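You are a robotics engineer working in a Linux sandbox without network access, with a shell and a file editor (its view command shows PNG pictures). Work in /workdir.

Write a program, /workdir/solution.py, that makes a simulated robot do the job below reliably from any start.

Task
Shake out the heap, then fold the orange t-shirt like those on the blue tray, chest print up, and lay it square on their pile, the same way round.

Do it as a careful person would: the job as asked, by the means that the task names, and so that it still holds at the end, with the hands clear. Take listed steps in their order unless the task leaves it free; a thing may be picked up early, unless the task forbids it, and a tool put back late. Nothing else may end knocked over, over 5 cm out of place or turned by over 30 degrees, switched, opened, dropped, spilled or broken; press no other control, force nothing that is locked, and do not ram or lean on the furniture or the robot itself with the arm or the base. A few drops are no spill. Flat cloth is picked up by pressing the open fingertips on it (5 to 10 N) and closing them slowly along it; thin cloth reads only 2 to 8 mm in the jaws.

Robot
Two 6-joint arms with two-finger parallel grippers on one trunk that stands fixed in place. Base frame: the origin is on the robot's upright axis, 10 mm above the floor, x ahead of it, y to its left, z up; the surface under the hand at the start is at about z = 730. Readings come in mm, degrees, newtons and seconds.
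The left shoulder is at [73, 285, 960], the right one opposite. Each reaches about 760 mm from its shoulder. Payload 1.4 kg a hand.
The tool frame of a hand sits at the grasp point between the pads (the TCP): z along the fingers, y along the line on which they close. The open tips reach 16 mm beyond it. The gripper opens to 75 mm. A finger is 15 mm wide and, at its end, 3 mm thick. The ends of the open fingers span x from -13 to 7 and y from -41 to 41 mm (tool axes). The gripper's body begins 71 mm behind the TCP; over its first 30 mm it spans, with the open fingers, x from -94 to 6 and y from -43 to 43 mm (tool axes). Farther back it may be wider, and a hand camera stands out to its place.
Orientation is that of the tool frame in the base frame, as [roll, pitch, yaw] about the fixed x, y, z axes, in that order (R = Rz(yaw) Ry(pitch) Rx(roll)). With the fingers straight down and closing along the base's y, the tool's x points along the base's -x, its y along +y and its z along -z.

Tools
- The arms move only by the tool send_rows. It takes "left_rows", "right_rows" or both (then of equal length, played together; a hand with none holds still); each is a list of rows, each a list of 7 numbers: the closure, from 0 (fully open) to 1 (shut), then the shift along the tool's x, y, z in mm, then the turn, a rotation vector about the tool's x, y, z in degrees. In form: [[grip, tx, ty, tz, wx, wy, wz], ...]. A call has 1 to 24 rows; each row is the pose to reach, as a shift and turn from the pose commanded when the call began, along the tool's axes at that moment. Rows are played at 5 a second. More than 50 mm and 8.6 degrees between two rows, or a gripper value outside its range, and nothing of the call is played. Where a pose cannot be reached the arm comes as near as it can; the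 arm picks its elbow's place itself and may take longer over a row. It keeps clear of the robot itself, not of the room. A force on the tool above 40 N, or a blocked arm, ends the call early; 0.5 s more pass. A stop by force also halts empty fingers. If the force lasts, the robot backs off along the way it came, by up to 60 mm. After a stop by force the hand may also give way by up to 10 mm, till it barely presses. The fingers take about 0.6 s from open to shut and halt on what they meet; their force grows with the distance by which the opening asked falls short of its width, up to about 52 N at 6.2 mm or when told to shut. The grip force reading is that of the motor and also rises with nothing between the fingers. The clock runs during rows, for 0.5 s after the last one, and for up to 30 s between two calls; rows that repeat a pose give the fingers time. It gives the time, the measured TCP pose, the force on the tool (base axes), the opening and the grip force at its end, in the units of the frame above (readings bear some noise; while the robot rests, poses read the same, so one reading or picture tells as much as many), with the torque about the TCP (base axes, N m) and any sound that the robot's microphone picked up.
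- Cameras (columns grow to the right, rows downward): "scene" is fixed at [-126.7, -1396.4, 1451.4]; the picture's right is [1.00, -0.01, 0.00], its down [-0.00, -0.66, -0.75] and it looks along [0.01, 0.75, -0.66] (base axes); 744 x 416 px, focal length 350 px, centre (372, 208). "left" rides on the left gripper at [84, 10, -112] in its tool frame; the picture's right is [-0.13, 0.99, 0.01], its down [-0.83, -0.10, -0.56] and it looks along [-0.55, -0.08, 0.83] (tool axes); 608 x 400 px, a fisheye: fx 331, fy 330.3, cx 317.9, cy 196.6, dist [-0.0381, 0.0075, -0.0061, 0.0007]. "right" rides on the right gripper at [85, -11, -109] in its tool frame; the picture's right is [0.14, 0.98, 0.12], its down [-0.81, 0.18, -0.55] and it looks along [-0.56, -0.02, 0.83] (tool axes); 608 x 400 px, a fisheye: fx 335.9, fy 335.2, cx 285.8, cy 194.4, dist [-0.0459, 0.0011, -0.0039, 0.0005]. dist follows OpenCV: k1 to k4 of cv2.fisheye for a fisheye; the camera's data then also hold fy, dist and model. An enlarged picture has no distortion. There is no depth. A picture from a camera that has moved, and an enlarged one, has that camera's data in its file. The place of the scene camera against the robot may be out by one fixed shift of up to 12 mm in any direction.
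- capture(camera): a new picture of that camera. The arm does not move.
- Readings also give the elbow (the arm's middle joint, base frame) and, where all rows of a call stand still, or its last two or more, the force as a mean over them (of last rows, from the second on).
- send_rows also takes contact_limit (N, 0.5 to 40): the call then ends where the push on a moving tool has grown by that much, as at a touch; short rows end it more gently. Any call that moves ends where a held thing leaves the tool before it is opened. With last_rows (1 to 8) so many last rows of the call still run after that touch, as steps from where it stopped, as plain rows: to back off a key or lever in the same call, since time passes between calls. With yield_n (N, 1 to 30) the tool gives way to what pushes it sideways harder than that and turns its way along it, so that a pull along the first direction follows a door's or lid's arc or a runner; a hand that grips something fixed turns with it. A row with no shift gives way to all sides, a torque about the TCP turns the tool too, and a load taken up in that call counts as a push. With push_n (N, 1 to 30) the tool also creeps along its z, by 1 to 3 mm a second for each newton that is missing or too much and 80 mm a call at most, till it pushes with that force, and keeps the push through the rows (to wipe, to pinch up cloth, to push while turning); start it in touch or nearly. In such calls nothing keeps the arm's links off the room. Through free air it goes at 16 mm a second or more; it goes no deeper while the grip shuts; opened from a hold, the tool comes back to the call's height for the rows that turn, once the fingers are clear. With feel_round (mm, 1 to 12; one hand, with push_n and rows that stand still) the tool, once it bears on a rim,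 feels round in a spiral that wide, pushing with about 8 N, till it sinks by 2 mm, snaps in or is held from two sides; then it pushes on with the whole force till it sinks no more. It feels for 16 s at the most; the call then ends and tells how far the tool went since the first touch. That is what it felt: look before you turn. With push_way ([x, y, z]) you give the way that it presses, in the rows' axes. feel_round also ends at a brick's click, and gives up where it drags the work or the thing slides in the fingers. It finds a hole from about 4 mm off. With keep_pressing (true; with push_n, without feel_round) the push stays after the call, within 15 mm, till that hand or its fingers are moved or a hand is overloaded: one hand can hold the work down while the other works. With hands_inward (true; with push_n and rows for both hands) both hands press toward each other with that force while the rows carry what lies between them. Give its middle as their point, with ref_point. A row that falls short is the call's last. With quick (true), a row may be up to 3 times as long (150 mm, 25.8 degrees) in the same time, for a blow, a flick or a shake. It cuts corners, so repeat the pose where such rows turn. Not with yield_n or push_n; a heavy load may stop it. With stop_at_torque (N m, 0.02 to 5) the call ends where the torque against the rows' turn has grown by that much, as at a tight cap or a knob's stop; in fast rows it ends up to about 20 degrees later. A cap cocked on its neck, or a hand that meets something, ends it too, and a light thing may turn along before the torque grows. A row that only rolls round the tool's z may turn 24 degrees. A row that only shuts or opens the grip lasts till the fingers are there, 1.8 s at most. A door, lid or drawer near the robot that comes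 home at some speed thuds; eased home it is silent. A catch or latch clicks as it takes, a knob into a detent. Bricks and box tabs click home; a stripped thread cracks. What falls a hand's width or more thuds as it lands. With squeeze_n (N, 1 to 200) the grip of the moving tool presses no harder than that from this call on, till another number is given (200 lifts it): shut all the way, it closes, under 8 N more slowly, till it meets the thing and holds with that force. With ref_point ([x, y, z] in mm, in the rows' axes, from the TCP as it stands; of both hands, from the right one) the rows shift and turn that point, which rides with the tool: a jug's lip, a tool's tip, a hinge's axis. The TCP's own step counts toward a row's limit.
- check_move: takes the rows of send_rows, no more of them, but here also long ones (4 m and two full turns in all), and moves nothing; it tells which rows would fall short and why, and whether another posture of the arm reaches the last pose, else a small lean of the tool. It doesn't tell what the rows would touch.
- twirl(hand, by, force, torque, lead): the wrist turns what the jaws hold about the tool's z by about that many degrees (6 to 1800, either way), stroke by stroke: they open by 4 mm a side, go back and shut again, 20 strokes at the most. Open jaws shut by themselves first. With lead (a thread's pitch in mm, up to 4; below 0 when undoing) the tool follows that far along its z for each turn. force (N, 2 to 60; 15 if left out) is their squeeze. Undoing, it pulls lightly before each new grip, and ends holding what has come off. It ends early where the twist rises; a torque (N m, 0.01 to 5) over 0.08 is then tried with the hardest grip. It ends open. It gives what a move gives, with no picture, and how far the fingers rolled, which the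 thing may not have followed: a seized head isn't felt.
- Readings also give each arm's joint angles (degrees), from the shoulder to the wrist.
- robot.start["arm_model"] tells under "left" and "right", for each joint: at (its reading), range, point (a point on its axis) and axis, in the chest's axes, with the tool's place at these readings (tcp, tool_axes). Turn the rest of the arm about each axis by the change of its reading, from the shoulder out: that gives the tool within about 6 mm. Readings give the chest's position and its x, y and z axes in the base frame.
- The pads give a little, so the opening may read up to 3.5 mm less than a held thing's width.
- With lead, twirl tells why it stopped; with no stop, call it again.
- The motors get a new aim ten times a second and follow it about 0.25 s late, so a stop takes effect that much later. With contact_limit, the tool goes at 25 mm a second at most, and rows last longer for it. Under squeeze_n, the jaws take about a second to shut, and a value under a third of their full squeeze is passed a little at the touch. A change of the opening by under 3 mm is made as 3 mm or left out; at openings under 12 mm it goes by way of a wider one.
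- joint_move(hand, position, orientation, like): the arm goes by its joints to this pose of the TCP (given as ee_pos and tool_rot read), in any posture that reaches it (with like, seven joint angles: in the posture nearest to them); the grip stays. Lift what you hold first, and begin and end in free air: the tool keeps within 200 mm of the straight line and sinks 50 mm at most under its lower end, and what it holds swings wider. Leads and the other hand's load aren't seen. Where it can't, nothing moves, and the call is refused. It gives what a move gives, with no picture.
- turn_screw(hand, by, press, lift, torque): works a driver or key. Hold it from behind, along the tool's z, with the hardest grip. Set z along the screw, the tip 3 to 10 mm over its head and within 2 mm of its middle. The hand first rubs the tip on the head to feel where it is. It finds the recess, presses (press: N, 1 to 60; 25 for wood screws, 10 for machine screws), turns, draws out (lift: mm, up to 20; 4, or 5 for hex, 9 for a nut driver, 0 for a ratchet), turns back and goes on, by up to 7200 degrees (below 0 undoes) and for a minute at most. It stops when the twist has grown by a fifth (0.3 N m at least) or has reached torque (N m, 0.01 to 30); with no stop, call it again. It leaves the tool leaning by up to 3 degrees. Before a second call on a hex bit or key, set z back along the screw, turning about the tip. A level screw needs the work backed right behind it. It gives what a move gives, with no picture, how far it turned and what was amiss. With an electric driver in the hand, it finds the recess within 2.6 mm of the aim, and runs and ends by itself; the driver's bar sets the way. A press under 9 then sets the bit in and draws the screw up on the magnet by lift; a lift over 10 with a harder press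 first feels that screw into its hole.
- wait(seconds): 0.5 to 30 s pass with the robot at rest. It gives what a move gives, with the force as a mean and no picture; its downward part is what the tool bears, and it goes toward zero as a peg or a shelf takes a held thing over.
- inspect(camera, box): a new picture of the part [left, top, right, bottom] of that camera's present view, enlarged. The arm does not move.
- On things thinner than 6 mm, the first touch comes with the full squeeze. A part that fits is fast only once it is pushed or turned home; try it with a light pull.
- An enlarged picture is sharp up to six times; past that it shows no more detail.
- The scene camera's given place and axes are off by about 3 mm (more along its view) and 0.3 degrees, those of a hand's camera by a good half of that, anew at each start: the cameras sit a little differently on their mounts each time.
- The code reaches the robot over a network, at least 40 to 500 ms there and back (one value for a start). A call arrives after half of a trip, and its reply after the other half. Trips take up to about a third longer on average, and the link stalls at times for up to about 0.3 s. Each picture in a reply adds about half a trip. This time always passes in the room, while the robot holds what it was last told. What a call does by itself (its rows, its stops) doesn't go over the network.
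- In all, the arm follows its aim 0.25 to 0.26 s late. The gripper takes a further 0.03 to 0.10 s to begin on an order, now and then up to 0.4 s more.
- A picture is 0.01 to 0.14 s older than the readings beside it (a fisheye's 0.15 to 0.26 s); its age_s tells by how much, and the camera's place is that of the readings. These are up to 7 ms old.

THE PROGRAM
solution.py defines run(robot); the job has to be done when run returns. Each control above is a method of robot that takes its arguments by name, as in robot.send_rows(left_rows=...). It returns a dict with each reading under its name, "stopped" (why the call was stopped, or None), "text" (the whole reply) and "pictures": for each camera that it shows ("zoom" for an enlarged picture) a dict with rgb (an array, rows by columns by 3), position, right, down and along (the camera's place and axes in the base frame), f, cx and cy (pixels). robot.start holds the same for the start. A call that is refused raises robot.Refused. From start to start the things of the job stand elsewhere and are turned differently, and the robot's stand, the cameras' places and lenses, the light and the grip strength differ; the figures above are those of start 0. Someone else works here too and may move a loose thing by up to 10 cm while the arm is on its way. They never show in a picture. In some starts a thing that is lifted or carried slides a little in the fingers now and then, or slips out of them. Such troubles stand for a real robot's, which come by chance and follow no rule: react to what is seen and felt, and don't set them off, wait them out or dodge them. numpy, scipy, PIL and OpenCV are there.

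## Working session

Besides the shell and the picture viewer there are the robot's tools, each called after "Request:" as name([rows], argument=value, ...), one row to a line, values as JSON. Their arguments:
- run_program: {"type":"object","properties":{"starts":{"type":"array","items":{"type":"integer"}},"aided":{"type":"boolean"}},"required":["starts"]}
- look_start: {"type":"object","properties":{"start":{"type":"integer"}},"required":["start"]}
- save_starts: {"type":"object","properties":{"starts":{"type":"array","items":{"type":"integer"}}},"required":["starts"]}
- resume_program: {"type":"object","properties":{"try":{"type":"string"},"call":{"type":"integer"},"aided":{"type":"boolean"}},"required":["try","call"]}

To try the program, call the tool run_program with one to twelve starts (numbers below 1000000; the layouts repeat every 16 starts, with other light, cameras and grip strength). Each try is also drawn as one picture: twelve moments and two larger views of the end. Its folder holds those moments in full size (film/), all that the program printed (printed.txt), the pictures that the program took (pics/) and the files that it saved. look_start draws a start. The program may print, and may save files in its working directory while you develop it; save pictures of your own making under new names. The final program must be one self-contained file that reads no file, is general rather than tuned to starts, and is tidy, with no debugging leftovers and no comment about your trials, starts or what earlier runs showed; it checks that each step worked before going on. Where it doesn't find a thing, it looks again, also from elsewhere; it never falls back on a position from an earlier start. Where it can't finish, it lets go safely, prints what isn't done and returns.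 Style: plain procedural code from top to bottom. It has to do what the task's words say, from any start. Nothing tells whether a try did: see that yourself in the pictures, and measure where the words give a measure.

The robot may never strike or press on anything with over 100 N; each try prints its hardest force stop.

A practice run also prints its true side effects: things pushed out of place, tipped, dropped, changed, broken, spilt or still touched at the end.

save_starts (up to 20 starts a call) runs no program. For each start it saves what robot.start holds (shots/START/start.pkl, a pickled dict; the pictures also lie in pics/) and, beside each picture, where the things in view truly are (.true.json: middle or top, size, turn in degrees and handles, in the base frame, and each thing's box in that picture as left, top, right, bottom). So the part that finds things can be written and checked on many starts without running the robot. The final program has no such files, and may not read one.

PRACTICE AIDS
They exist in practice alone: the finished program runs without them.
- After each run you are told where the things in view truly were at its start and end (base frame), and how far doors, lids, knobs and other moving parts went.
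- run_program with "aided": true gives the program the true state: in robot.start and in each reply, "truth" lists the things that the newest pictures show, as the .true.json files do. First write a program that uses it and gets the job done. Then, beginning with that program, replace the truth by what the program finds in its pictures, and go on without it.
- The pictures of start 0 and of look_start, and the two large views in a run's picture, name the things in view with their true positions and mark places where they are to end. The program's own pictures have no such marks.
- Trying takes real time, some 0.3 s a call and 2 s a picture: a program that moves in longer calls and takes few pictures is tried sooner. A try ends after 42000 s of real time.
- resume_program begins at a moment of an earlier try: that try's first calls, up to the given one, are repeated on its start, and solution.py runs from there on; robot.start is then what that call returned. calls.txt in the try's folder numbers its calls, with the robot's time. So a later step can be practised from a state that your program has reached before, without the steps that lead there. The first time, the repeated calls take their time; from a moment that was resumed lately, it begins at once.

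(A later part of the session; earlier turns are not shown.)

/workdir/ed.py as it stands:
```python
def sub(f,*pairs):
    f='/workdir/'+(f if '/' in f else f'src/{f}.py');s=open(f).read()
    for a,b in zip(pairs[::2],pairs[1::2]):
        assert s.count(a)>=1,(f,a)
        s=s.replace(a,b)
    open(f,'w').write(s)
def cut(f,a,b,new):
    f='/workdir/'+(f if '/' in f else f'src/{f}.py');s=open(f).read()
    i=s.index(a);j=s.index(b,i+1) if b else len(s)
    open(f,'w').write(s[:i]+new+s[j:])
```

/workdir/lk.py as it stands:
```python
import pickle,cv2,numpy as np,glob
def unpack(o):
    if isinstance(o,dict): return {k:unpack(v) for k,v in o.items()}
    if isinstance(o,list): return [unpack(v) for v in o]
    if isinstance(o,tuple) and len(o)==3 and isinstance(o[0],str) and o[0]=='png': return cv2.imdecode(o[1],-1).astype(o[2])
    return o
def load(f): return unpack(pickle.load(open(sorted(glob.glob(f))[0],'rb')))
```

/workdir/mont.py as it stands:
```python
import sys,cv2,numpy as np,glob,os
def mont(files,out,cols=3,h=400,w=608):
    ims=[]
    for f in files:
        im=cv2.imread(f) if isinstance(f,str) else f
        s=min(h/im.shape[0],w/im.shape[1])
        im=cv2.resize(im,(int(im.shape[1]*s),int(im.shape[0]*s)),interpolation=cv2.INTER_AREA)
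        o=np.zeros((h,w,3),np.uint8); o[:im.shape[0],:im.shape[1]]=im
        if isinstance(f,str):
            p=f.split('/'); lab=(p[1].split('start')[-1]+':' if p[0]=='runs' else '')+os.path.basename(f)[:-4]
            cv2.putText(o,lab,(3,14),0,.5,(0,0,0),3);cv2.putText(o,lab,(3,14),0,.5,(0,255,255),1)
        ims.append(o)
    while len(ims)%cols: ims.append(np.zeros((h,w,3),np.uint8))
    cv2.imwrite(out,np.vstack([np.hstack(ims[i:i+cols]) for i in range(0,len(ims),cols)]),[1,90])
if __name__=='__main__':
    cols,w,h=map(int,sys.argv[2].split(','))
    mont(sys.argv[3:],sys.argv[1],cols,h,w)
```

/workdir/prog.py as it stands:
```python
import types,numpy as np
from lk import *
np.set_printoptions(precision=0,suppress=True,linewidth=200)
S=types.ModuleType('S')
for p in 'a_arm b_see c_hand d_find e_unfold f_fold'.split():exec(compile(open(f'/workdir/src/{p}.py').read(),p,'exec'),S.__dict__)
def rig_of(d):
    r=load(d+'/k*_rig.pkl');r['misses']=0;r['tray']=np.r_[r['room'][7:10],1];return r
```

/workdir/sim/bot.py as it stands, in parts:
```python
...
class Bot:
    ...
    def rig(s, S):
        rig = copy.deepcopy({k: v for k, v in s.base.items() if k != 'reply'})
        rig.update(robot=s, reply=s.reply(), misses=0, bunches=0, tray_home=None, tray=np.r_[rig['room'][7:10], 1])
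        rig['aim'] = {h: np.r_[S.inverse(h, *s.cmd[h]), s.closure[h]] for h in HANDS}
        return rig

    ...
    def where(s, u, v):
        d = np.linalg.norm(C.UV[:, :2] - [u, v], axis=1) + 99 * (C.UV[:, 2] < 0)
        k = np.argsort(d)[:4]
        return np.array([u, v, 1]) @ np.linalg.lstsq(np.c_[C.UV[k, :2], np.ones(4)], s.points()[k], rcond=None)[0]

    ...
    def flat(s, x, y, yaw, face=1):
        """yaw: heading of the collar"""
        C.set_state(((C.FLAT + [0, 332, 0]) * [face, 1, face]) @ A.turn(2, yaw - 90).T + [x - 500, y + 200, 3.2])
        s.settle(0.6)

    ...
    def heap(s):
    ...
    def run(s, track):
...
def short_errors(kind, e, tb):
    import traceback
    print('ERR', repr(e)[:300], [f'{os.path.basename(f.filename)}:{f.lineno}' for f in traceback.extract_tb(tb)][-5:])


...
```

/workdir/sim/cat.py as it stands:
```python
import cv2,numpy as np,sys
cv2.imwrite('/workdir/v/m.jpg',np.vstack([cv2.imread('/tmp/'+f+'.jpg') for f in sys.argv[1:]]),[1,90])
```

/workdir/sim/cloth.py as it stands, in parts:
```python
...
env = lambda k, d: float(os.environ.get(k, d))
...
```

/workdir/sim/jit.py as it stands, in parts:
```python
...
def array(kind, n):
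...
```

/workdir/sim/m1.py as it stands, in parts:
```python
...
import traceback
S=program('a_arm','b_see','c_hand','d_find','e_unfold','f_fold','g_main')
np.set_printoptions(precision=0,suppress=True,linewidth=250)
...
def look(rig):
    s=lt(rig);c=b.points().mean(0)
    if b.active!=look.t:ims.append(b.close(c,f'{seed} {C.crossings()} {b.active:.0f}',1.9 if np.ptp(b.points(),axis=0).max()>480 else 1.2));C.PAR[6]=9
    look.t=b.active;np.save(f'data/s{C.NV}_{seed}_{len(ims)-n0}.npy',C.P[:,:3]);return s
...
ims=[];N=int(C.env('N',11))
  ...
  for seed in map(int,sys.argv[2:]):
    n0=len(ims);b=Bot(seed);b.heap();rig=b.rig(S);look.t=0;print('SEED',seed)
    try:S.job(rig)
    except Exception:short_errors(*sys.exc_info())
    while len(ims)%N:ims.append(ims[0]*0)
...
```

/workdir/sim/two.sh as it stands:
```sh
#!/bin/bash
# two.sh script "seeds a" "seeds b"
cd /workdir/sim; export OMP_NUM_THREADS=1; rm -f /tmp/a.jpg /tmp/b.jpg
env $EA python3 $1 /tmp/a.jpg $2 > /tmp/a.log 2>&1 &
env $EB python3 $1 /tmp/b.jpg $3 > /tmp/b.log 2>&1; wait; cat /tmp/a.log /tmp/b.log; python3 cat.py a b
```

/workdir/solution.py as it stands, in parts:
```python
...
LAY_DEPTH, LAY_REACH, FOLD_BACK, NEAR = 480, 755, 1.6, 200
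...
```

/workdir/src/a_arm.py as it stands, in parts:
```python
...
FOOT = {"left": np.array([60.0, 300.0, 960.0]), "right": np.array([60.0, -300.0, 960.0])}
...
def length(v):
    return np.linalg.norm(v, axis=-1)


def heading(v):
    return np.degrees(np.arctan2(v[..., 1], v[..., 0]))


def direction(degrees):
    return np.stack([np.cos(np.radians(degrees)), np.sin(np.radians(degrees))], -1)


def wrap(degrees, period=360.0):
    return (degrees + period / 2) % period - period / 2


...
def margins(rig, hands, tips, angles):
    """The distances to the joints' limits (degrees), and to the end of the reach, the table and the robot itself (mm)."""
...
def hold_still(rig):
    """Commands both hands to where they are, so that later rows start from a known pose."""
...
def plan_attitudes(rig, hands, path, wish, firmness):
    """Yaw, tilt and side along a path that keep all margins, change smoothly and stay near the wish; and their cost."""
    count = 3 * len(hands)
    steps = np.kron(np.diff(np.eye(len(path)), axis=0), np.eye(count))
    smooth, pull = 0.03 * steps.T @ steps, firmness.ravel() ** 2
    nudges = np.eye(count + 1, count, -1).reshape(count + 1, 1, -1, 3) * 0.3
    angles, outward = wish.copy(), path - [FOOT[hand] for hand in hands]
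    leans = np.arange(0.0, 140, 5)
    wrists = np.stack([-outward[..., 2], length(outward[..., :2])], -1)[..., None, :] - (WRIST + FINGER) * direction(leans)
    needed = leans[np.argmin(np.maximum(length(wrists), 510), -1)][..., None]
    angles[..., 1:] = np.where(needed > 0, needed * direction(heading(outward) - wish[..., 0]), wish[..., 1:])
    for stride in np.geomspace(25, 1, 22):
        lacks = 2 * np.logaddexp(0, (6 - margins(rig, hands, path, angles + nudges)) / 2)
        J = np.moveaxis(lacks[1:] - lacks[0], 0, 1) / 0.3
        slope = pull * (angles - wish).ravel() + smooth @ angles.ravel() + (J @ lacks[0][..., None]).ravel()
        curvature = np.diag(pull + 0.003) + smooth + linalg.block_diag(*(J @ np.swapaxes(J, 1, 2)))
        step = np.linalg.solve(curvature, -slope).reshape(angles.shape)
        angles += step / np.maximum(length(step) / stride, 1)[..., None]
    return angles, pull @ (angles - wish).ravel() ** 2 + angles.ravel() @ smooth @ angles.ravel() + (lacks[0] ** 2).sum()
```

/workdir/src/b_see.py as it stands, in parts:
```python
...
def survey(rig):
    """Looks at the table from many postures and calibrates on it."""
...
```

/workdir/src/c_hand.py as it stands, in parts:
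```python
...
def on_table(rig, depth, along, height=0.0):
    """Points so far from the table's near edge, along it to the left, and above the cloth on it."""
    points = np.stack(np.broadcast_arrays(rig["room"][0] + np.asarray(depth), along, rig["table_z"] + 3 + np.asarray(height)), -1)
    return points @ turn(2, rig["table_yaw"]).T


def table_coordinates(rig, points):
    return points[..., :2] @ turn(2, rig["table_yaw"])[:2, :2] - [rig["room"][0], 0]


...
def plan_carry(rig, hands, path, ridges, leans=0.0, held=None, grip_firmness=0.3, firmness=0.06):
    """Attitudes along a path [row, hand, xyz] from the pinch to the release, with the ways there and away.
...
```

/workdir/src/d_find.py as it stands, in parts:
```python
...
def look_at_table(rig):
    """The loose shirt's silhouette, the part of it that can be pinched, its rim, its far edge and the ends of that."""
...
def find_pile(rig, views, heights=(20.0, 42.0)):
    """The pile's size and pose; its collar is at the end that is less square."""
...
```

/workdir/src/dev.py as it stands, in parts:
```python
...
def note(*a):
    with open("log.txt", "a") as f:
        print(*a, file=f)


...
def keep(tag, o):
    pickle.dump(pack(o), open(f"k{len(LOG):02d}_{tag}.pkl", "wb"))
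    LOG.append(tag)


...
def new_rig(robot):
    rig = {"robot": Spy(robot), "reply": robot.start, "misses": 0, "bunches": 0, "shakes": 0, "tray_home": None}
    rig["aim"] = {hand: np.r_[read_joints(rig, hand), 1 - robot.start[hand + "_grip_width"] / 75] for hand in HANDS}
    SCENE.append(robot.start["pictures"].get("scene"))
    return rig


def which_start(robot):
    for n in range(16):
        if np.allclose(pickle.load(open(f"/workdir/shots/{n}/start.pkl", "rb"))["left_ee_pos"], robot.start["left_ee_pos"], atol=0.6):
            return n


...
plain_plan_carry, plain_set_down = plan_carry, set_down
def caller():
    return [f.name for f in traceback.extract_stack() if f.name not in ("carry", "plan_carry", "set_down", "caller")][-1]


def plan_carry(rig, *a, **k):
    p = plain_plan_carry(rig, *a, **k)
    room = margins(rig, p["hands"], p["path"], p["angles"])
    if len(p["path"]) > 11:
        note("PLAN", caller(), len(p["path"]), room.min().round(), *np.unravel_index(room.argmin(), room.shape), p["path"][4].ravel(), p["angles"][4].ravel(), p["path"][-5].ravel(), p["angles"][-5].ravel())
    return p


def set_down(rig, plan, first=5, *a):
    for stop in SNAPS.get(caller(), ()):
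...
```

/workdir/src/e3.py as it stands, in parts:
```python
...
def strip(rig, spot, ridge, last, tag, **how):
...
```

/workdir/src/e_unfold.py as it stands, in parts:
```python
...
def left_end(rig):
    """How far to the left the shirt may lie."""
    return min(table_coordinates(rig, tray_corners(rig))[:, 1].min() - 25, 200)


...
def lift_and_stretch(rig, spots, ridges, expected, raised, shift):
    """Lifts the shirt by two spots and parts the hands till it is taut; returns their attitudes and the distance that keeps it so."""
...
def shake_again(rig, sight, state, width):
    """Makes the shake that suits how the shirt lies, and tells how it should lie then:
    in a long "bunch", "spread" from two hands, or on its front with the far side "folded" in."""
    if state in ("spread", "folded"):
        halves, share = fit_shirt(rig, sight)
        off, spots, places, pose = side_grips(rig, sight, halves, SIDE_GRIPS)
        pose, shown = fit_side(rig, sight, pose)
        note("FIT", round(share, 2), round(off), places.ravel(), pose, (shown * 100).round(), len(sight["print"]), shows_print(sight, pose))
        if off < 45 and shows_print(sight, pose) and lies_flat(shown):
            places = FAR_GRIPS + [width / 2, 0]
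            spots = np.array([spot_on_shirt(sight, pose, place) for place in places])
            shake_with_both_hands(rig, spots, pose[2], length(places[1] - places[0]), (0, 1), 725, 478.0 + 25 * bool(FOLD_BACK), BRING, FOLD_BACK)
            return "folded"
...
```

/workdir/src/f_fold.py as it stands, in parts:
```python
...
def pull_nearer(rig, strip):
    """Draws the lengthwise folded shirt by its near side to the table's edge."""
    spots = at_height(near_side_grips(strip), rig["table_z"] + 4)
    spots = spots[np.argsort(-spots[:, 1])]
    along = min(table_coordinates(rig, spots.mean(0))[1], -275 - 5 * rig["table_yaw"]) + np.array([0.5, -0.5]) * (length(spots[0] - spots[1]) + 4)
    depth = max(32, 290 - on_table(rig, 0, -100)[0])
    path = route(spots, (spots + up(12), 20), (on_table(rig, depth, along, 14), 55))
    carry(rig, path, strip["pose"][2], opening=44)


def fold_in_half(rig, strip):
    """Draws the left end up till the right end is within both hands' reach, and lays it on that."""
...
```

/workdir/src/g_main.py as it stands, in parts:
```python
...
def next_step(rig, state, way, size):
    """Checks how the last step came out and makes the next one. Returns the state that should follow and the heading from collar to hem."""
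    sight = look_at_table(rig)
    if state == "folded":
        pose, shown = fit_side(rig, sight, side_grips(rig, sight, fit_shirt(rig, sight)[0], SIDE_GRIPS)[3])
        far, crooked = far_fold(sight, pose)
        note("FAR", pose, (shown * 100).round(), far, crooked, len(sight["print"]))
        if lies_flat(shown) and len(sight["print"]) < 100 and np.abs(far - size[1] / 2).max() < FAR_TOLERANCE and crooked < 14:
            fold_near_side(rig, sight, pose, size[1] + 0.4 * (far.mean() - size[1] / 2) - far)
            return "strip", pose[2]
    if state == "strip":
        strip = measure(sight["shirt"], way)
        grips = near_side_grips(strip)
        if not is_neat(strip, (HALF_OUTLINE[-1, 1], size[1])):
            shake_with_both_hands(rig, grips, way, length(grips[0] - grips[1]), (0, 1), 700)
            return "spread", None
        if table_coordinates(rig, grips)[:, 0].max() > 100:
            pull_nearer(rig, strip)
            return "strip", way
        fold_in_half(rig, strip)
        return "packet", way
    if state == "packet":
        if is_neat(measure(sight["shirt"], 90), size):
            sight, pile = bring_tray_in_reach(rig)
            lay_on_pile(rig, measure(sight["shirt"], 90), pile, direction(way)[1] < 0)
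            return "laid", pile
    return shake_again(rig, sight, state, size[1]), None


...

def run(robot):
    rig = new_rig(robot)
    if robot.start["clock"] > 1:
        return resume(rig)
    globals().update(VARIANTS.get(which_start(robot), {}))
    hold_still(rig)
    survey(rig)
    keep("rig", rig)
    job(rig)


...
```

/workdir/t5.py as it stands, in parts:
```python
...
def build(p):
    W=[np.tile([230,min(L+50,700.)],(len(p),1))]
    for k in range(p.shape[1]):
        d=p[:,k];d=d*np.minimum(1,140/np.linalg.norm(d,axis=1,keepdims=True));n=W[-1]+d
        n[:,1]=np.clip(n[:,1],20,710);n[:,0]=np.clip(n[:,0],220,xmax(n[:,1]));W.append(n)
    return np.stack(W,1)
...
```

```bash
cd /workdir && cat > /tmp/e.py <<'EOF'
from ed import *
sub('e_unfold','''    if state in ("spread", "folded"):
''','''    rig["shakes"] = rig["shakes"] + 1 if state in ("spread", "folded") else 0
    if 0 < rig["shakes"] < 9:
''')
sub('sim/bot.py','bunches=0,','bunches=0, shakes=0,')
cut('g_main','def run(robot)',None,'''def run(robot):
    rig = new_rig(robot)
    if robot.start["clock"] > 1:
        return resume(rig)
    globals().update(VARIANTS.get(which_start(robot), {}))
    hold_still(rig)
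    survey(rig)
    keep("rig", rig)
    job(rig)
''')
open('src/dev2.py','w').write('''

A = dict(FAR_GRIPS=np.array([[11.0, 72.0], [52.0, 647.0]]), FOLD_BACK=2.0)
VARIANTS = {1: A, 3: A, 5: A}
FAR_TOLERANCE = 45
strict_is_neat = is_neat


def is_neat(shape, size):
    note("STRICT", strict_is_neat(shape, size))
    return abs(shape["length"] - size[0]) < 80 and abs(shape["width"] - size[1]) < 60
''')
EOF
PYTHONPATH=/workdir python3 /tmp/e.py; cat > sim/m2.py <<'EOF'
from m1 import *
for seed in map(int,sys.argv[2:]):
    n0=len(ims);b=Bot(seed);rig=b.rig(S);look.t=0;print('SEED',seed)
    c=S.on_table(rig,330,(rig['room'][2]+S.left_end(rig))/2);b.flat(c[0],c[1],rig['table_yaw']+(90 if seed%2 else -90),C.env('FACE',1))
    try:S.job(rig,'spread')
    except Exception:short_errors(*sys.exc_info())
    while len(ims)%N:ims.append(ims[0]*0)
    mont(ims,sys.argv[1],N,1600//N,1800//N)
EOF
cd sim; time N=6 S_STEPS=6 S_FAR_TOLERANCE=45 S_FOLD_BACK=2.0 S_FAR_GRIPS="np.array([[11.,72],[52,647]])" ./two.sh m2.py "1 2" "3 4" | cut -c1-200
```

```text
SEED 1
ERR NameError("name 'b' is not defined") ['m2.py:5', 'g_main.py:46', 'm1.py:22']
ERR ValueError('need at least one array to concatenate') ['m2.py:8', 'mont.py:14', 'shape_base.py:292']
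SEED 3
ERR NameError("name 'b' is not defined") ['m2.py:5', 'g_main.py:46', 'm1.py:22']
ERR ValueError('need at least one array to concatenate') ['m2.py:8', 'mont.py:14', 'shape_base.py:292'][ WARN:0@0.011] global loadsave.cpp:275 findDecoder imread_('/tmp/a.jpg'): can't open/read file: check file path/integrity
[ WARN:0@0.011] global loadsave.cpp:275 findDecoder imread_('/tmp/b.jpg'): can't open/read file: check file path/integrity
Traceback (most recent call last):
  File "/workdir/sim/cat.py", line 2, in <module>
    cv2.imwrite('/workdir/v/m.jpg',np.vstack([cv2.imread('/tmp/'+f+'.jpg') for f in sys.argv[1:]]),[1,90])
    ~~~~~~~~~~~^^^^^^^^^^^^^^^^^^^^^^^^^^^^^^^^^^^^^^^^^^^^^^^^^^^^^^^^^^^^^^^^^^^^^^^^^^^^^^^^^^^^^^^^^^^
cv2.error: OpenCV(4.12.0) :-1: error: (-5:Bad argument) in function 'imwrite'
> Overload resolution failed:
>  - img data type = object is not supported
>  - Expected Ptr<cv::UMat> for argument 'img'


real	0m3.277s
user	0m4.565s
sys	0m0.667s
```

View /workdir/v/m.jpg

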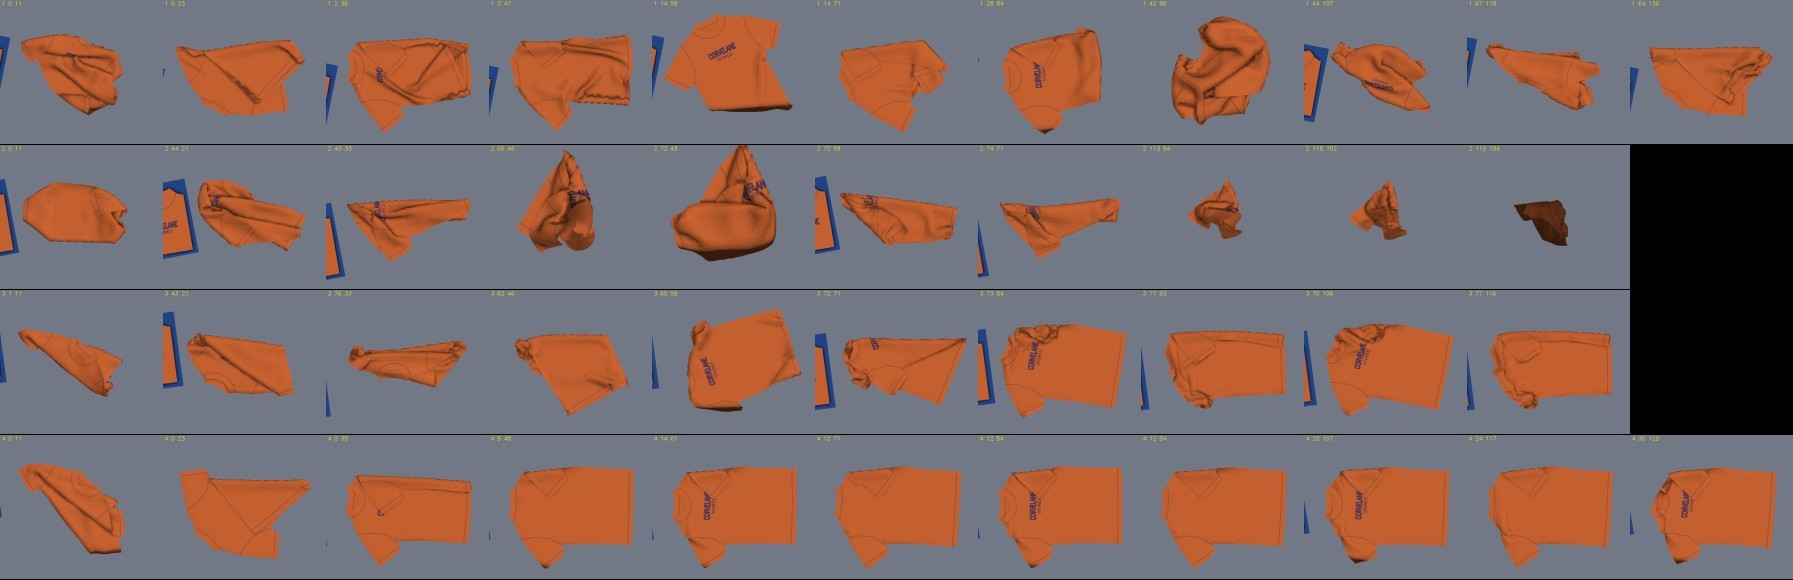

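```bash
cd /workdir && rm sim/m2.py && cat > /tmp/e.py <<'EOF'
from ed import *
sub('sim/m1.py','b=Bot(seed);b.heap();','b=Bot(seed);','''    try:S.job(rig)
''','''    face=C.env('FACE',0);c=S.on_table(rig,330,(rig['room'][2]+S.left_end(rig))/2)
    b.flat(c[0],c[1],rig['table_yaw']+(90 if seed%2 else -90),face) if face else b.heap()
    try:S.job(rig,'spread' if face else 'heap')
''')
EOF
PYTHONPATH=/workdir python3 /tmp/e.py; cd sim; time FACE=1 N=6 S_STEPS=5 S_FAR_TOLERANCE=45 S_FOLD_BACK=2.0 S_FAR_GRIPS="np.array([[11.,72],[52,647]])" ./two.sh m1.py "1 2" "3 4" | cut -c1-200
```

```text
SEED 1
PILE [615. 343. 170.   1.] (np.float64(334.5189152208904), np.float64(260.3850720408334))
FIT 1.0 4 [182.  91. 182. 645.] [549. 132. -85.  -1.] [ 98. 100. 100.  94.  91.  78. 100.  97.  99.] 860 True
FAR [602. 138. 269.  -1.] [ 96.  99. 100.  98.  92. 100.  99.  95.  93.] [149. 209.] 13.631675090015989 0
FIT 1.0 6 [183.  91. 183. 644.] [602. 138. 269.  -1.] [ 96.  99. 100.  98.  92. 100.  99.  95.  93.] 0 False
FIT 0.99 12 [182.  92. 183. 638.] [600. 146. 268.  -1.] [ 90.  96. 100.  95.  91.  94.  98.  91.  77.] 761 True
FAR [594. 138. -92.  -1.] [ 95.  95. 100.  96.  91.  89.  97.  91.  80.] [177. 203.] 16.636779485447647 0
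FIT 0.99 12 [182.  93. 183. 639.] [594. 138. -92.  -1.] [ 95.  95. 100.  96.  91.  89.  97.  91.  80.] 0 False
FIT 0.99 11 [183.  92. 181. 640.] [560. 143. 269.  -1.] [ 96.  79. 100.  90.  84.  89.  91.  92.  81.] 832 True
SEED 2
PILE [641. 404. 190.   1.] (np.float64(335.00027087448944), np.float64(260.37967634252425))
FIT 1.0 1 [181.  92. 182. 647.] [ 640. -511.   96.    1.] [ 96. 100. 100.  94.  87.  77. 100.  98.  99.] 876 True
FAR [ 610. -519.   92.    1.] [ 97. 100. 100.  90.  81.  78.  99.  99.  92.] [171. 198.] 25.262667907359003 0
FIT 0.99 3 [180.  93. 181. 647.] [ 610. -519.   92.    1.] [ 97. 100. 100.  90.  81.  78.  99.  99.  92.] 0 False
FIT 0.81 33 [175. 100. 167. 639.] [ 538. -509.   87.    1.] [87. 98. 97. 72. 56.  7. 99. 79. 43.] 835 True
FAR [ 623. -517.   91.    1.] [92. 42. 98. 89. 90. 77. 99. 95. 89.] [165. 111.] 18.480559165984502 0
FIT 0.99 10 [181.  94. 181. 642.] [ 623. -517.   91.    1.] [92. 42. 98. 89. 90. 77. 99. 95. 89.] 0 False
FIT 0.93 23 [178.  95. 171. 637.] [ 577. -524.   91.    1.] [ 91.  49.  99.  81.  68.  55. 100.  78.  61.] 808 True
SEED 3
PILE [681. 376. 188.   1.] (np.float64(334.25577650590674), np.float64(260.45884075738314))
FIT 1.0 2 [182.  92. 182. 646.] [570. 119. -88.  -1.] [ 97. 100. 100.  94.  88.  98. 100.  98.  99.] 861 True
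FAR [623. 114. 268.  -1.] [ 96. 100. 100.  99.  99.  99. 100.  98.  97.] [159. 132.] 16.77275180110584 0
FIT 1.0 4 [182.  93. 183. 645.] [623. 114. 268.  -1.] [ 96. 100. 100.  99.  99.  99. 100.  98.  97.] 0 False
FIT 0.98 2 [183.  92. 182. 646.] [539. 122. 271.  -1.] [ 94. 100.  99.  86.  75.  79. 100.  98.  95.] 878 True
FAR [640. 124. 267.  -1.] [ 92. 100. 100.  99. 100.  99.  99.  97.  96.] [151. 123.] 11.841576956754949 0
NEAT [668. 107. 264.   1.] 649 257 0.987 [-118. -118. -120. -122. -123. -120. -124. -125. -125. -129. -130. -131. -133. -135.  106.  112.  114.  119.  123.  127.  131.  135.  137.  137.  135.  131.  1
SEED 4
PILE [676. 357. 190.   1.] (np.float64(334.7839863149508), np.float64(262.7169831532086))
FIT 1.0 2 [183.  91. 183. 647.] [ 493. -605.   84.    1.] [ 97. 100. 100.  94.  91.  78. 100.  98.  99.] 862 True
FAR [ 556. -627.   89.    1.] [96. 41. 97. 69. 68. 86. 90. 90. 54.] [136. 212.] 14.975538485041454 0
FIT 0.76 10 [179.  95. 179. 645.] [ 556. -627.   89.    1.] [96. 41. 97. 69. 68. 86. 90. 90. 54.] 0 False
FIT 0.96 10 [182.  92. 182. 640.] [ 570. -634.   90.    1.] [94. 46. 99. 96. 88. 92. 89. 89. 66.] 551 True
FAR [ 531. -620.   85.    1.] [ 94.  98. 100. 100.  91.  99.  99.  95.  89.] [158. 208.] 13.49120454671197 0
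FIT 1.0 4 [182.  92. 185. 646.] [ 531. -620.   85.    1.] [ 94.  98. 100. 100.  91.  99.  99.  95.  89.] 0 False
FIT 0.99 8 [182.  92. 182. 641.] [ 520. -632.   86.    1.] [ 93.  99. 100.  98.  91. 100.  99.  95.  80.] 768 True
real	2m1.181s
user	3m35.106s
sys	0m4.479s
```

```bash
cd /workdir && cat > /tmp/e.py <<'EOF'
from ed import *
sub('sim/m1.py',"'g_main')","'g_main',*['dev2'][:int(C.env('LAX',0))])")
sub('g_main','crooked < 14','crooked < 0.6 * FAR_TOLERANCE')
EOF
PYTHONPATH=/workdir python3 /tmp/e.py; cd sim; time LAX=1 FACE=1 N=6 S_STEPS=5 S_FAR_TOLERANCE=90 S_FOLD_BACK=2.4 S_FAR_GRIPS="np.array([[11.,72],[52,647]])" ./two.sh m1.py "2" "3" | cut -c1-200
```

```text
SEED 2
PILE [641. 404. 190.   1.] (np.float64(335.00027087448944), np.float64(260.37967634252425))
FIT 1.0 1 [181.  92. 182. 647.] [ 640. -511.   96.    1.] [ 96. 100. 100.  94.  87.  77. 100.  98.  99.] 876 True
FAR [ 610. -519.   92.    1.] [ 97. 100. 100.  90.  81.  77.  99.  99.  93.] [171. 198.] 25.683513422229822 0
NEAT [ 649. -508.   90.    1.] 646 274 0.981 [-111. -119. -125. -129. -137. -143. -153. -152. -148. -142. -136. -138. -132. -114.  127.  129.  131.  133.  135.  135.  137.  138.  138.  136.  136.  136
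STRICT False
NEAT [ 465. -576.   95.    1.] 614 279 0.989 [-112. -120. -127. -139. -146. -150. -153. -153. -148. -144. -141. -137. -120.  138.  138.  137.  137.  136.  134.  132.  134.  137.  137.  138.  140.  141
STRICT False
NEAT [ 387. -340.   81.    1.] 355 315 0.903 [-113. -150. -156. -159. -159. -158. -154.  135.  144.  154.  161.  162.  162.  150.]
STRICT False
SEED 3
PILE [681. 376. 188.   1.] (np.float64(334.25577650590674), np.float64(260.45884075738314))
FIT 1.0 2 [182.  92. 182. 646.] [570. 119. -88.  -1.] [ 97. 100. 100.  94.  88.  98. 100.  98.  99.] 861 True
FAR [623. 114. 268.  -1.] [ 94. 100. 100.  99. 100.  99. 100.  98.  96.] [162. 112.] 16.60717361073091 0
NEAT [669.  97. 262.   1.] 653 246 1.008 [-122. -123. -122. -123. -123. -122. -122. -123. -122. -124. -123. -122. -122. -123.  106.  113.  118.  121.  125.  133.  138.  140.  136.  130.  125.  121.  1
STRICT False
NEAT [401.  74. 271.   1.] 652 250 1.001 [-132. -131. -128. -124. -121. -120. -119. -120. -122. -123. -124. -127. -129. -132.  102.  109.  114.  124.  131.  136.  137.  137.  136.  135.  130.  124.  1
STRICT False
plan carry [217.  -1.   3.  75.  27.]
NEAT [ 418. -278.   89.    1.] 365 382 0.944 [-163. -158. -204. -197. -193. -188. -182.  183.  182.  180.  191.  191.  194.  186.]
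STRICT False
real	1m2.361s
user	1m36.317s
sys	0m2.685s
```

View /workdir/v/m.jpg

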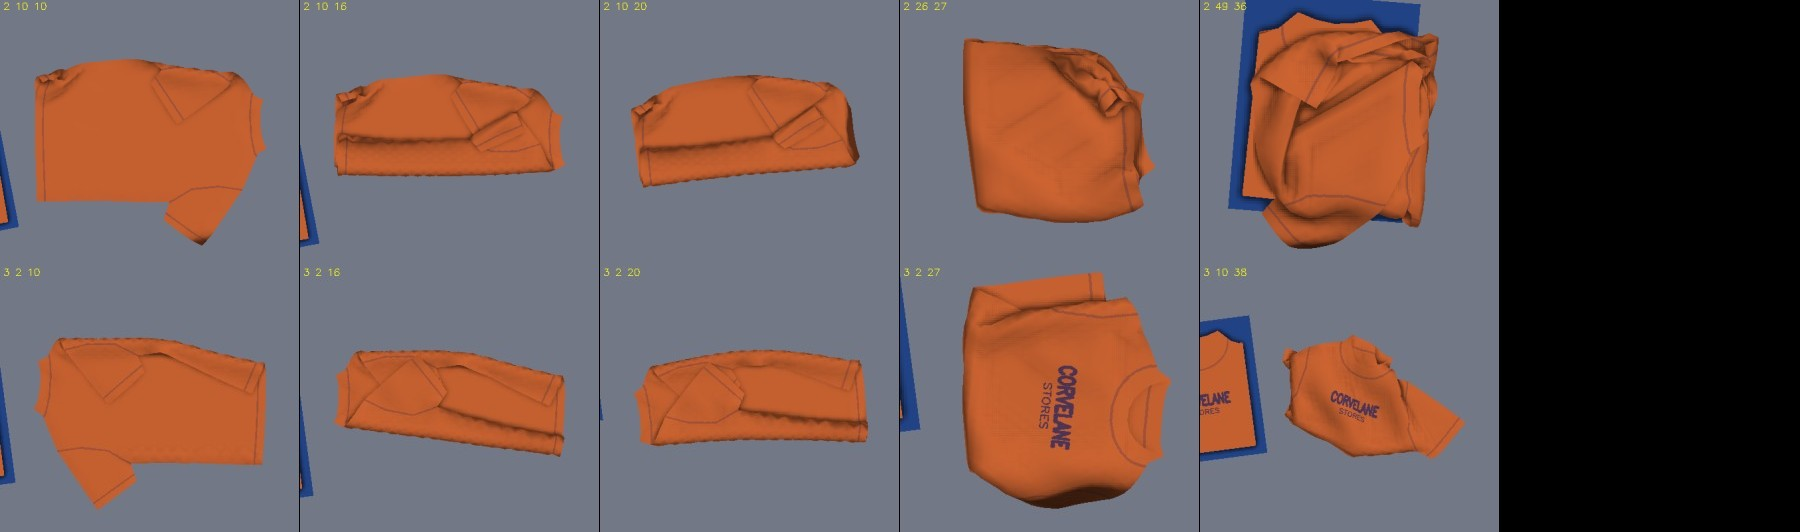

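```bash
cd /workdir && cat > tp.py <<'EOF'
from prog import *
import pickle
res=[]
def carry(rig,path,ridges,leans=0.0,**k):
    try:
        p=S.plan_carry(rig,S.HANDS,path,ridges,leans);m=S.margins(rig,S.HANDS,p['path'],p['angles']);res.append('%d@%d/%d'%(m.min(),*np.unravel_index(m.argmin(),m.shape)))
    except S.Trouble:res.append('X')
S.carry=carry
for n in range(1,13):
    rig=pickle.load(open(f'v/rig{n}.pkl','rb'));res=[]
    d=max(32,290-S.on_table(rig,0,-100)[0])-22+130
    for left in (20,50,80,110):
        c=S.on_table(rig,d,left-660);strip=dict(pose=np.r_[c[:2],rig['table_yaw']+90,1],length=660,sides=np.array([[-130.]*9,[130.]*9]))
        S.fold_in_half(rig,strip)
    print(n,rig['room'][[0,2,4]],res)
EOF
OMP_NUM_THREADS=1 python3 tp.py
```

```text
1 [ 249. -582.   -0.] ['5@3/73', '3@3/73', '3@4/73', '3@4/73']
2 [ 227. -589.    4.] ['0@4/75', '0@3/75', '2@4/73', '3@4/73']
3 [ 255. -613.    6.] ['3@4/75', '2@4/75', '3@4/73', '3@3/73']
4 [ 242. -588.    1.] ['3@4/75', '0@4/75', '3@4/73', '2@4/73']
5 [ 225. -582.   -6.] ['8@21/18', '7@4/35', '6@4/35', '5@4/71']
6 [ 245. -614.    5.] ['3@3/75', '3@4/75', '1@3/73', '3@4/73']
7 [ 240. -580.   -7.] ['3@4/72', '4@4/73', '2@3/73', '4@4/73']
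8 [ 238. -601.    5.] ['2@4/75', '1@3/75', '2@3/75', '3@3/73']
9 [ 247. -585.    2.] ['5@3/75', '3@3/75', '3@4/73', '2@4/73']
10 [ 229. -614.   -2.] ['3@4/75', '1@3/73', '4@4/73', '3@4/73']
11 [ 245. -606.   -1.] ['4@3/73', '3@4/73', '3@4/73', '3@4/73']
12 [ 231. -584.    0.] ['3@4/75', '1@3/73', '2@3/73', '2@3/73']
```

```bash
cd /workdir && cat > /tmp/e.py <<'EOF'
from ed import *
sub('f_fold','''    along = min(table_coordinates(rig, spots.mean(0))[1], -275 - 5 * rig["table_yaw"]) + np.array([0.5, -0.5]) * (length(spots[0] - spots[1]) + 4)
''','''    along = rig["room"][2] + (95 if direction(strip["pose"][2])[1] > 0 else 50) + np.array([length(spots[0] - spots[1]) + 4, 0])
''',"by its near side to the table's edge.","by its near side to the table's near right corner.")
EOF
PYTHONPATH=/workdir python3 /tmp/e.py; cat > b.sh <<'EOF'
#!/bin/bash
cd /workdir; ./build.sh src/a_arm.py src/b_see.py src/c_hand.py src/d_find.py src/e_unfold.py src/f_fold.py src/dev.py src/g_main.py src/dev2.py
EOF
chmod +x b.sh; ./b.sh; cat > sim/dry.py <<'EOF'
"""the built solution.py on the local bot, from a flat shirt; catches slips of the dev wrappers"""
from bot import *
os.makedirs('/tmp/dry',exist_ok=True);os.chdir('/tmp/dry');os.system('rm -f /tmp/dry/*')
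S=types.ModuleType('S');exec(compile(open('/workdir/solution.py').read(),'solution.py','exec'),S.__dict__)
b=Bot(int(sys.argv[1]));r0=b.rig(S);c=S.on_table(r0,330,(r0['room'][2]+S.left_end(r0))/2);b.flat(c[0],c[1],r0['table_yaw']-90,1)
S.survey=lambda rig:rig.update({k:r0[k] for k in ('errors','room','table','tray','table_z','table_yaw','aim')})
S.STEPS=5;S.FAR_TOLERANCE=99;S.is_neat=lambda *a:True;S.bring_tray_in_reach=lambda rig:(s:=S.look_at_table(rig),S.find_pile(rig,s['views']))
S.run(b)
EOF
cd sim; export OMP_NUM_THREADS=1; time python3 dry.py 2; grep -v "send_rows\|TRAY" /tmp/dry/log.txt | cut -c1-150 | tail -22
```

```text
LOOK 1
PILE [641.4 403.9 189.9   1. ] (np.float64(335.00027087448944), np.float64(260.37967634252425))
STATE heap None None
LOOK 2
PLAN shake_with_one_hand 38 6.0 15 0 [397.4 107.6 728.8] [35.1 13.6  0. ] [586.7 153.7 753.8] [18.7 51.  23. ]
STATE bunch None None
LOOK 3
PLAN lift_and_stretch 17 8.0 3 0 [ 570.8  134.   728.8  316.  -370.9  728.8] [86.2 -7.7 -0.1 62.  -0.6 -0. ] [ 342.4  144.  1308.8  413.2 -557.9 1308.
PLAN shake_with_both_hands 30 8.0 17 40 [ 345.9  109.4 1308.8  409.7 -523.2 1308.8] [ 81.1  -5.1 -59.9  81.7  -2.5 -64.1] [ 684.2  143.5  754.8  698.3
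STATE spread None None
LOOK 4
FIT 0.5 176 [182.9  92.6 127.6 570. ] [ 501.4 -492.5   59.4    1. ] [64. 92. 98. 79. 92. 46. 90. 15. 11.] 700 True
TROUBLE the hands cannot go the way that is needed
STATE spread None None
LOOK 5
FIT 0.5 177 [183.   92.6 127.6 570. ] [ 501.4 -492.5   59.4    1. ] [64. 92. 98. 79. 92. 46. 90. 15. 11.] 700 True
TROUBLE the hands cannot go the way that is needed
STATE heap None None
LOOK 6
PLAN shake_with_one_hand 37 6.0 14 0 [ 668.5 -503.1  728.8] [-26.6  40.9   0. ] [586.7 153.7 753.8] [18.7 51.  23. ]
LOOK 7
real	0m46.244s
user	0m43.123s
sys	0m1.360s
```

```bash
cd /workdir && cat > /tmp/e.py <<'EOF'
from ed import *
sub('dev','''    p = plain_plan_carry(rig, *a, **k)
''','''    try:
        p = plain_plan_carry(rig, *a, **k)
    except Trouble as e:
        v = e.__traceback__.tb_next.tb_frame.f_locals
        m = margins(rig, v["hands"], v["path"], v["angles"])
        note("NOPLAN", caller(), v["room"].round(), m.argmin(-1), v["path"][4].ravel(), v["angles"][4].ravel())
        raise
''')
EOF
PYTHONPATH=/workdir python3 /tmp/e.py; ./b.sh; cd sim; sed -i 's/^S.run(b)/S.job.__defaults__=(sys.argv[2],None);S.run(b)/; s#/tmp/dry#/tmp/dry'"'"'+sys.argv[2]+'"'"'#g' dry.py; export OMP_NUM_THREADS=1; python3 dry.py 2 heap & python3 dry.py 2 spread; wait; grep -A1 NOPLAN /tmp/dryheap/log.txt | head -2;  grep -v "send_rows\|TRAY" /tmp/dryspread/log.txt | cut -c1-70 | tail -28
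```

```text
NOPLAN lift_and_stretch [10.  8.  4. -8. -9.  5. 11. 17. 18. 10.  8.  6.  9.  8.  8.  8.  8.] [11 11 11 11 11 11 11 11 44 44  0  0  0  0  0  0  0] [ 668.    70.   728.8  390.  -322.   728.8] [-151.5  -38.8    1.6   58.4   -1.1   -0. ]
TROUBLE the hands cannot go the way that is needed
PILE [641.4 403.9 189.9   1. ] (np.float64(335.00027087448944), np.flo
STATE spread None None
LOOK 2
FIT 1.0 1 [181.2  91.9 182.1 646.7] [ 640.4 -511.3   95.6    1. ] [ 96
PLAN lift_and_stretch 17 9.0 11 9 [ 395.8  112.   728.8  490.9 -452.4 
PLAN shake_with_both_hands 30 8.0 8 29 [ 345.3  115.7 1353.8  405.4 -4
STATE folded None None
LOOK 3
FAR [ 610.3 -518.8   91.7    1. ] [ 97. 100. 100.  90.  81.  78.  99. 
PLAN fold_near_side 18 9.0 4 5 [ 409.4  116.6  728.8  319.  -357.1  72
SNAP 4 fold_near_side [ 612.   126.1  750.4  665.9 -344.   753.2]
STATE strip 91.71649628169597 None
LOOK 5
PLAN pull_nearer 15 9.0 0 44 [ 538.    99.9  729.8  546.  -423.1  729.
STATE strip 91.71649628169597 None
LOOK 6
PLAN fold_in_half 24 -0.0 3 75 [288.9  47.7 729.8 481.4  63.7 729.8] [
SNAP 7 fold_in_half [ 282.3  150.9 1007.1  467.2  170.4 1006.4]
SNAP 8 fold_in_half [ 320.2 -273.3  757.7  500.  -252.8  756.5]
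STATE packet 91.71649628169597 None
LOOK 9
LOOK 10
PLAN lay_on_pile 35 -18.0 30 35 [ 290.4 -259.1  730.8  521.3 -286.3  7
SNAP 11 lay_on_pile [ 296.5 -215.4  841.   522.6 -239.1  842.2]
SNAP 12 lay_on_pile [ 256.9  455.1 1097.5  287.2  228.5 1111.6]
SNAP 13 lay_on_pile [351.7 465.4 947.2 385.  245.4 961.2]
SNAP 14 lay_on_pile [553.9 495.3 782.  537.6 231.8 661.7]
LOOK 15
```

```bash
cd /workdir && cat > tq.py <<'EOF'
from prog import *
import pickle
r,y,t=np.meshgrid(np.arange(580,740,4.),np.arange(-180,180,10.),np.arange(-80,80,2.),indexing='ij')
for n in range(1,13):
    rig=pickle.load(open(f'v/rig{n}.pkl','rb'));o=[]
    for h in S.HANDS:
        tips=np.stack([60+r,S.FOOT[h][1]+0*r,rig['table_z']+3+0*r],-1)[...,None,:]
        ok=S.margins(rig,[h],tips,np.stack([y,t,0*t],-1)[...,None,:]).min(-1)>0
        o.append((ok*r).max((0,2))[[6,9,12,15,18,21,24,27,30]])
    print(n,round(rig['table_z']),*o)
EOF
OMP_NUM_THREADS=1 python3 tq.py
```

```text
1 732 [628.   0. 620. 680. 704. 684. 620.   0. 624.] [612.   0. 608. 668. 692. 668. 608.   0. 616.]
2 736 [620.   0. 612. 676. 696. 676. 612.   0. 620.] [616.   0. 612. 672. 692. 672. 608.   0. 620.]
3 726 [604.   0. 596. 660. 680. 660. 596.   0. 604.] [592.   0. 588. 648. 668. 648. 584.   0. 592.]
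4 730 [620.   0. 612. 676. 696. 676. 612.   0. 620.] [612.   0. 608. 668. 688. 668. 608.   0. 612.]
5 729 [624.   0. 616. 680. 700. 680. 616.   0. 624.] [608.   0. 604. 668. 688. 664. 604.   0. 612.]
6 735 [596.   0. 588. 648. 672. 652. 588.   0. 592.] [628.   0. 620. 684. 704. 684. 620.   0. 628.]
7 730 [596.   0. 588. 652. 672. 652. 592.   0. 596.] [612.   0. 608. 672. 692. 668. 608.   0. 616.]
8 730 [616.   0. 604. 668. 688. 668. 608.   0. 608.] [604.   0. 596. 660. 680. 660. 596.   0. 604.]
9 731 [612.   0. 608. 668. 688. 668. 608.   0. 612.] [608.   0. 604. 664. 684. 664. 600.   0. 612.]
10 747 [592.   0. 584. 644. 664. 644. 584.   0. 592.] [596.   0. 588. 648. 672. 652. 588.   0. 596.]
11 731 [608.   0. 600. 664. 684. 664. 600.   0. 608.] [596.   0. 592. 652. 672. 652. 588.   0. 600.]
12 744 [620.   0. 608. 672. 696. 676. 612.   0. 616.] [624.   0. 616. 680. 700. 676. 616.   0. 624.]
```

```bash
cd /workdir && cat > tq.py <<'EOF'
from prog import *
import pickle
rig=pickle.load(open(f'v/rig3.pkl','rb'));rig['tray']=np.r_[rig['room'][7:10],1]
pa=S.plan_attitudes
def spy(rig,hands,path,*a):
    r=pa(rig,hands,path,*a);m=S.margins(rig,hands,path,r[0]);print(round(r[1]),m.min(-1),m.argmin(-1),r[0][[0,4,6,8,12],0].ravel());return r
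S.plan_attitudes=spy
try:S.lift_and_stretch(rig,np.array([[668,70.],[390,-322]]),np.array([55.,55]),480,np.array([45.,0]),25)
except Exception as e:print(e)
EOF
OMP_NUM_THREADS=1 python3 tq.py
```

```text
754 [12. 10.  6. -7. -8.  7. 13. 15. 14. 10.  9.  9. 10. 10. 10. 10. 10.] [ 0  0  5  5  5  5  5  5  5 44 44  5 44  5  5  5  5] [ 81. -33. -23. 110. -39.  -2.  84. -24. -25.  79. -14. -39.  80.  -5. -68.]
759 [11. 10.  6. -7. -8.  7. 13. 15. 14. 11.  8.  8.  9. 10. 10. 10. 10.] [46  0  5  5  5  5  5  5  5 44 44 44 44 44 44 44 44] [ 81. -33. -23. 110. -39.  -2.  84. -24. -25.  79. -14. -39.  80.  -5. -68.]
759 [10.  8.  5. -8. -9.  5. 11. 17. 18. 10.  9.  9. 10. 11. 11. 11. 11.] [11 11 11 11 11 11 11 11 44 44 44 44 44 44 44 44 44] [-128.  -31.   19. -152.  -39.    2. -126.  -25.   25. -116.  -19.   41. -106.  -14.   71.]
763 [10.  8.  5. -8. -9.  5. 11. 17. 20. 11.  8.  8.  9. 10. 10. 10. 10.] [11 11 11 11 11 11 11 11 44 44 44 44 44 44 44 44 44] [-128.  -31.   19. -152.  -39.    2. -126.  -25.   25. -116.  -19.   41. -106.  -14.   71.]
the hands cannot go the way that is needed
```

```bash
cd /workdir && cat > /tmp/e.py <<'EOF'
from ed import *
sub('a_arm','''    angles[..., 1:] = np.where(needed > 0, needed * direction(heading(outward) - wish[..., 0]), wish[..., 1:])
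''','''    angles[:6, :, 0] += wrap(heading(outward[4]) - wish[4, :, 0]) * np.minimum(needed[4, :, 0] / 40, 1) * (firmness[4, :, 2] > 1)
    angles[..., 1:] = np.where(needed > 0, needed * direction(heading(outward) - angles[..., 0]), wish[..., 1:])
''')
EOF
PYTHONPATH=/workdir python3 /tmp/e.py; OMP_NUM_THREADS=1 python3 tq.py; ./b.sh
```

```text
240 [12. 11. 11.  8.  6.  9. 12. 17. 18. 10.  9.  9. 10. 11. 11. 11. 11.] [ 0  0  0  0  0  0  0  0 44 44 44 44 44 44 44 44 44] [ 31.  43. -12.  12.  45.  -0.  40.  31. -23.  60.  17. -40.  81.   2. -70.]
245 [11. 11. 11.  8.  6.  9. 12. 17. 20. 11.  8.  8.  9. 10. 10. 10. 10.] [46 46  0  0  0  0  0  0 44 44 44 44 44 44 44 44 44] [ 31.  43. -12.  12.  45.  -0.  40.  31. -23.  60.  17. -40.  81.   2. -70.]
340 [11. 11. 10.  7.  5.  8. 13. 23. 18. 10.  9.  9. 10. 11. 11. 11. 11.] [ 0  0  0  0  0  0  0  0 44 44 44 44 44 44 44 44 44] [ -84.   47.   15.  -54.   45.    0.  -83.   32.   23.  -95.   21.   42. -100.    9.   75.]
345 [11. 11. 10.  7.  5.  8. 13. 23. 20. 11.  8.  8.  9. 10. 10. 10. 10.] [46  0  0  0  0  0  0  0 44 44 44 44 44 44 44 44 44] [ -84.   47.   15.  -54.   45.    0.  -83.   32.   23.  -95.   21.   42. -100.    9.   75.]
'aim'
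```

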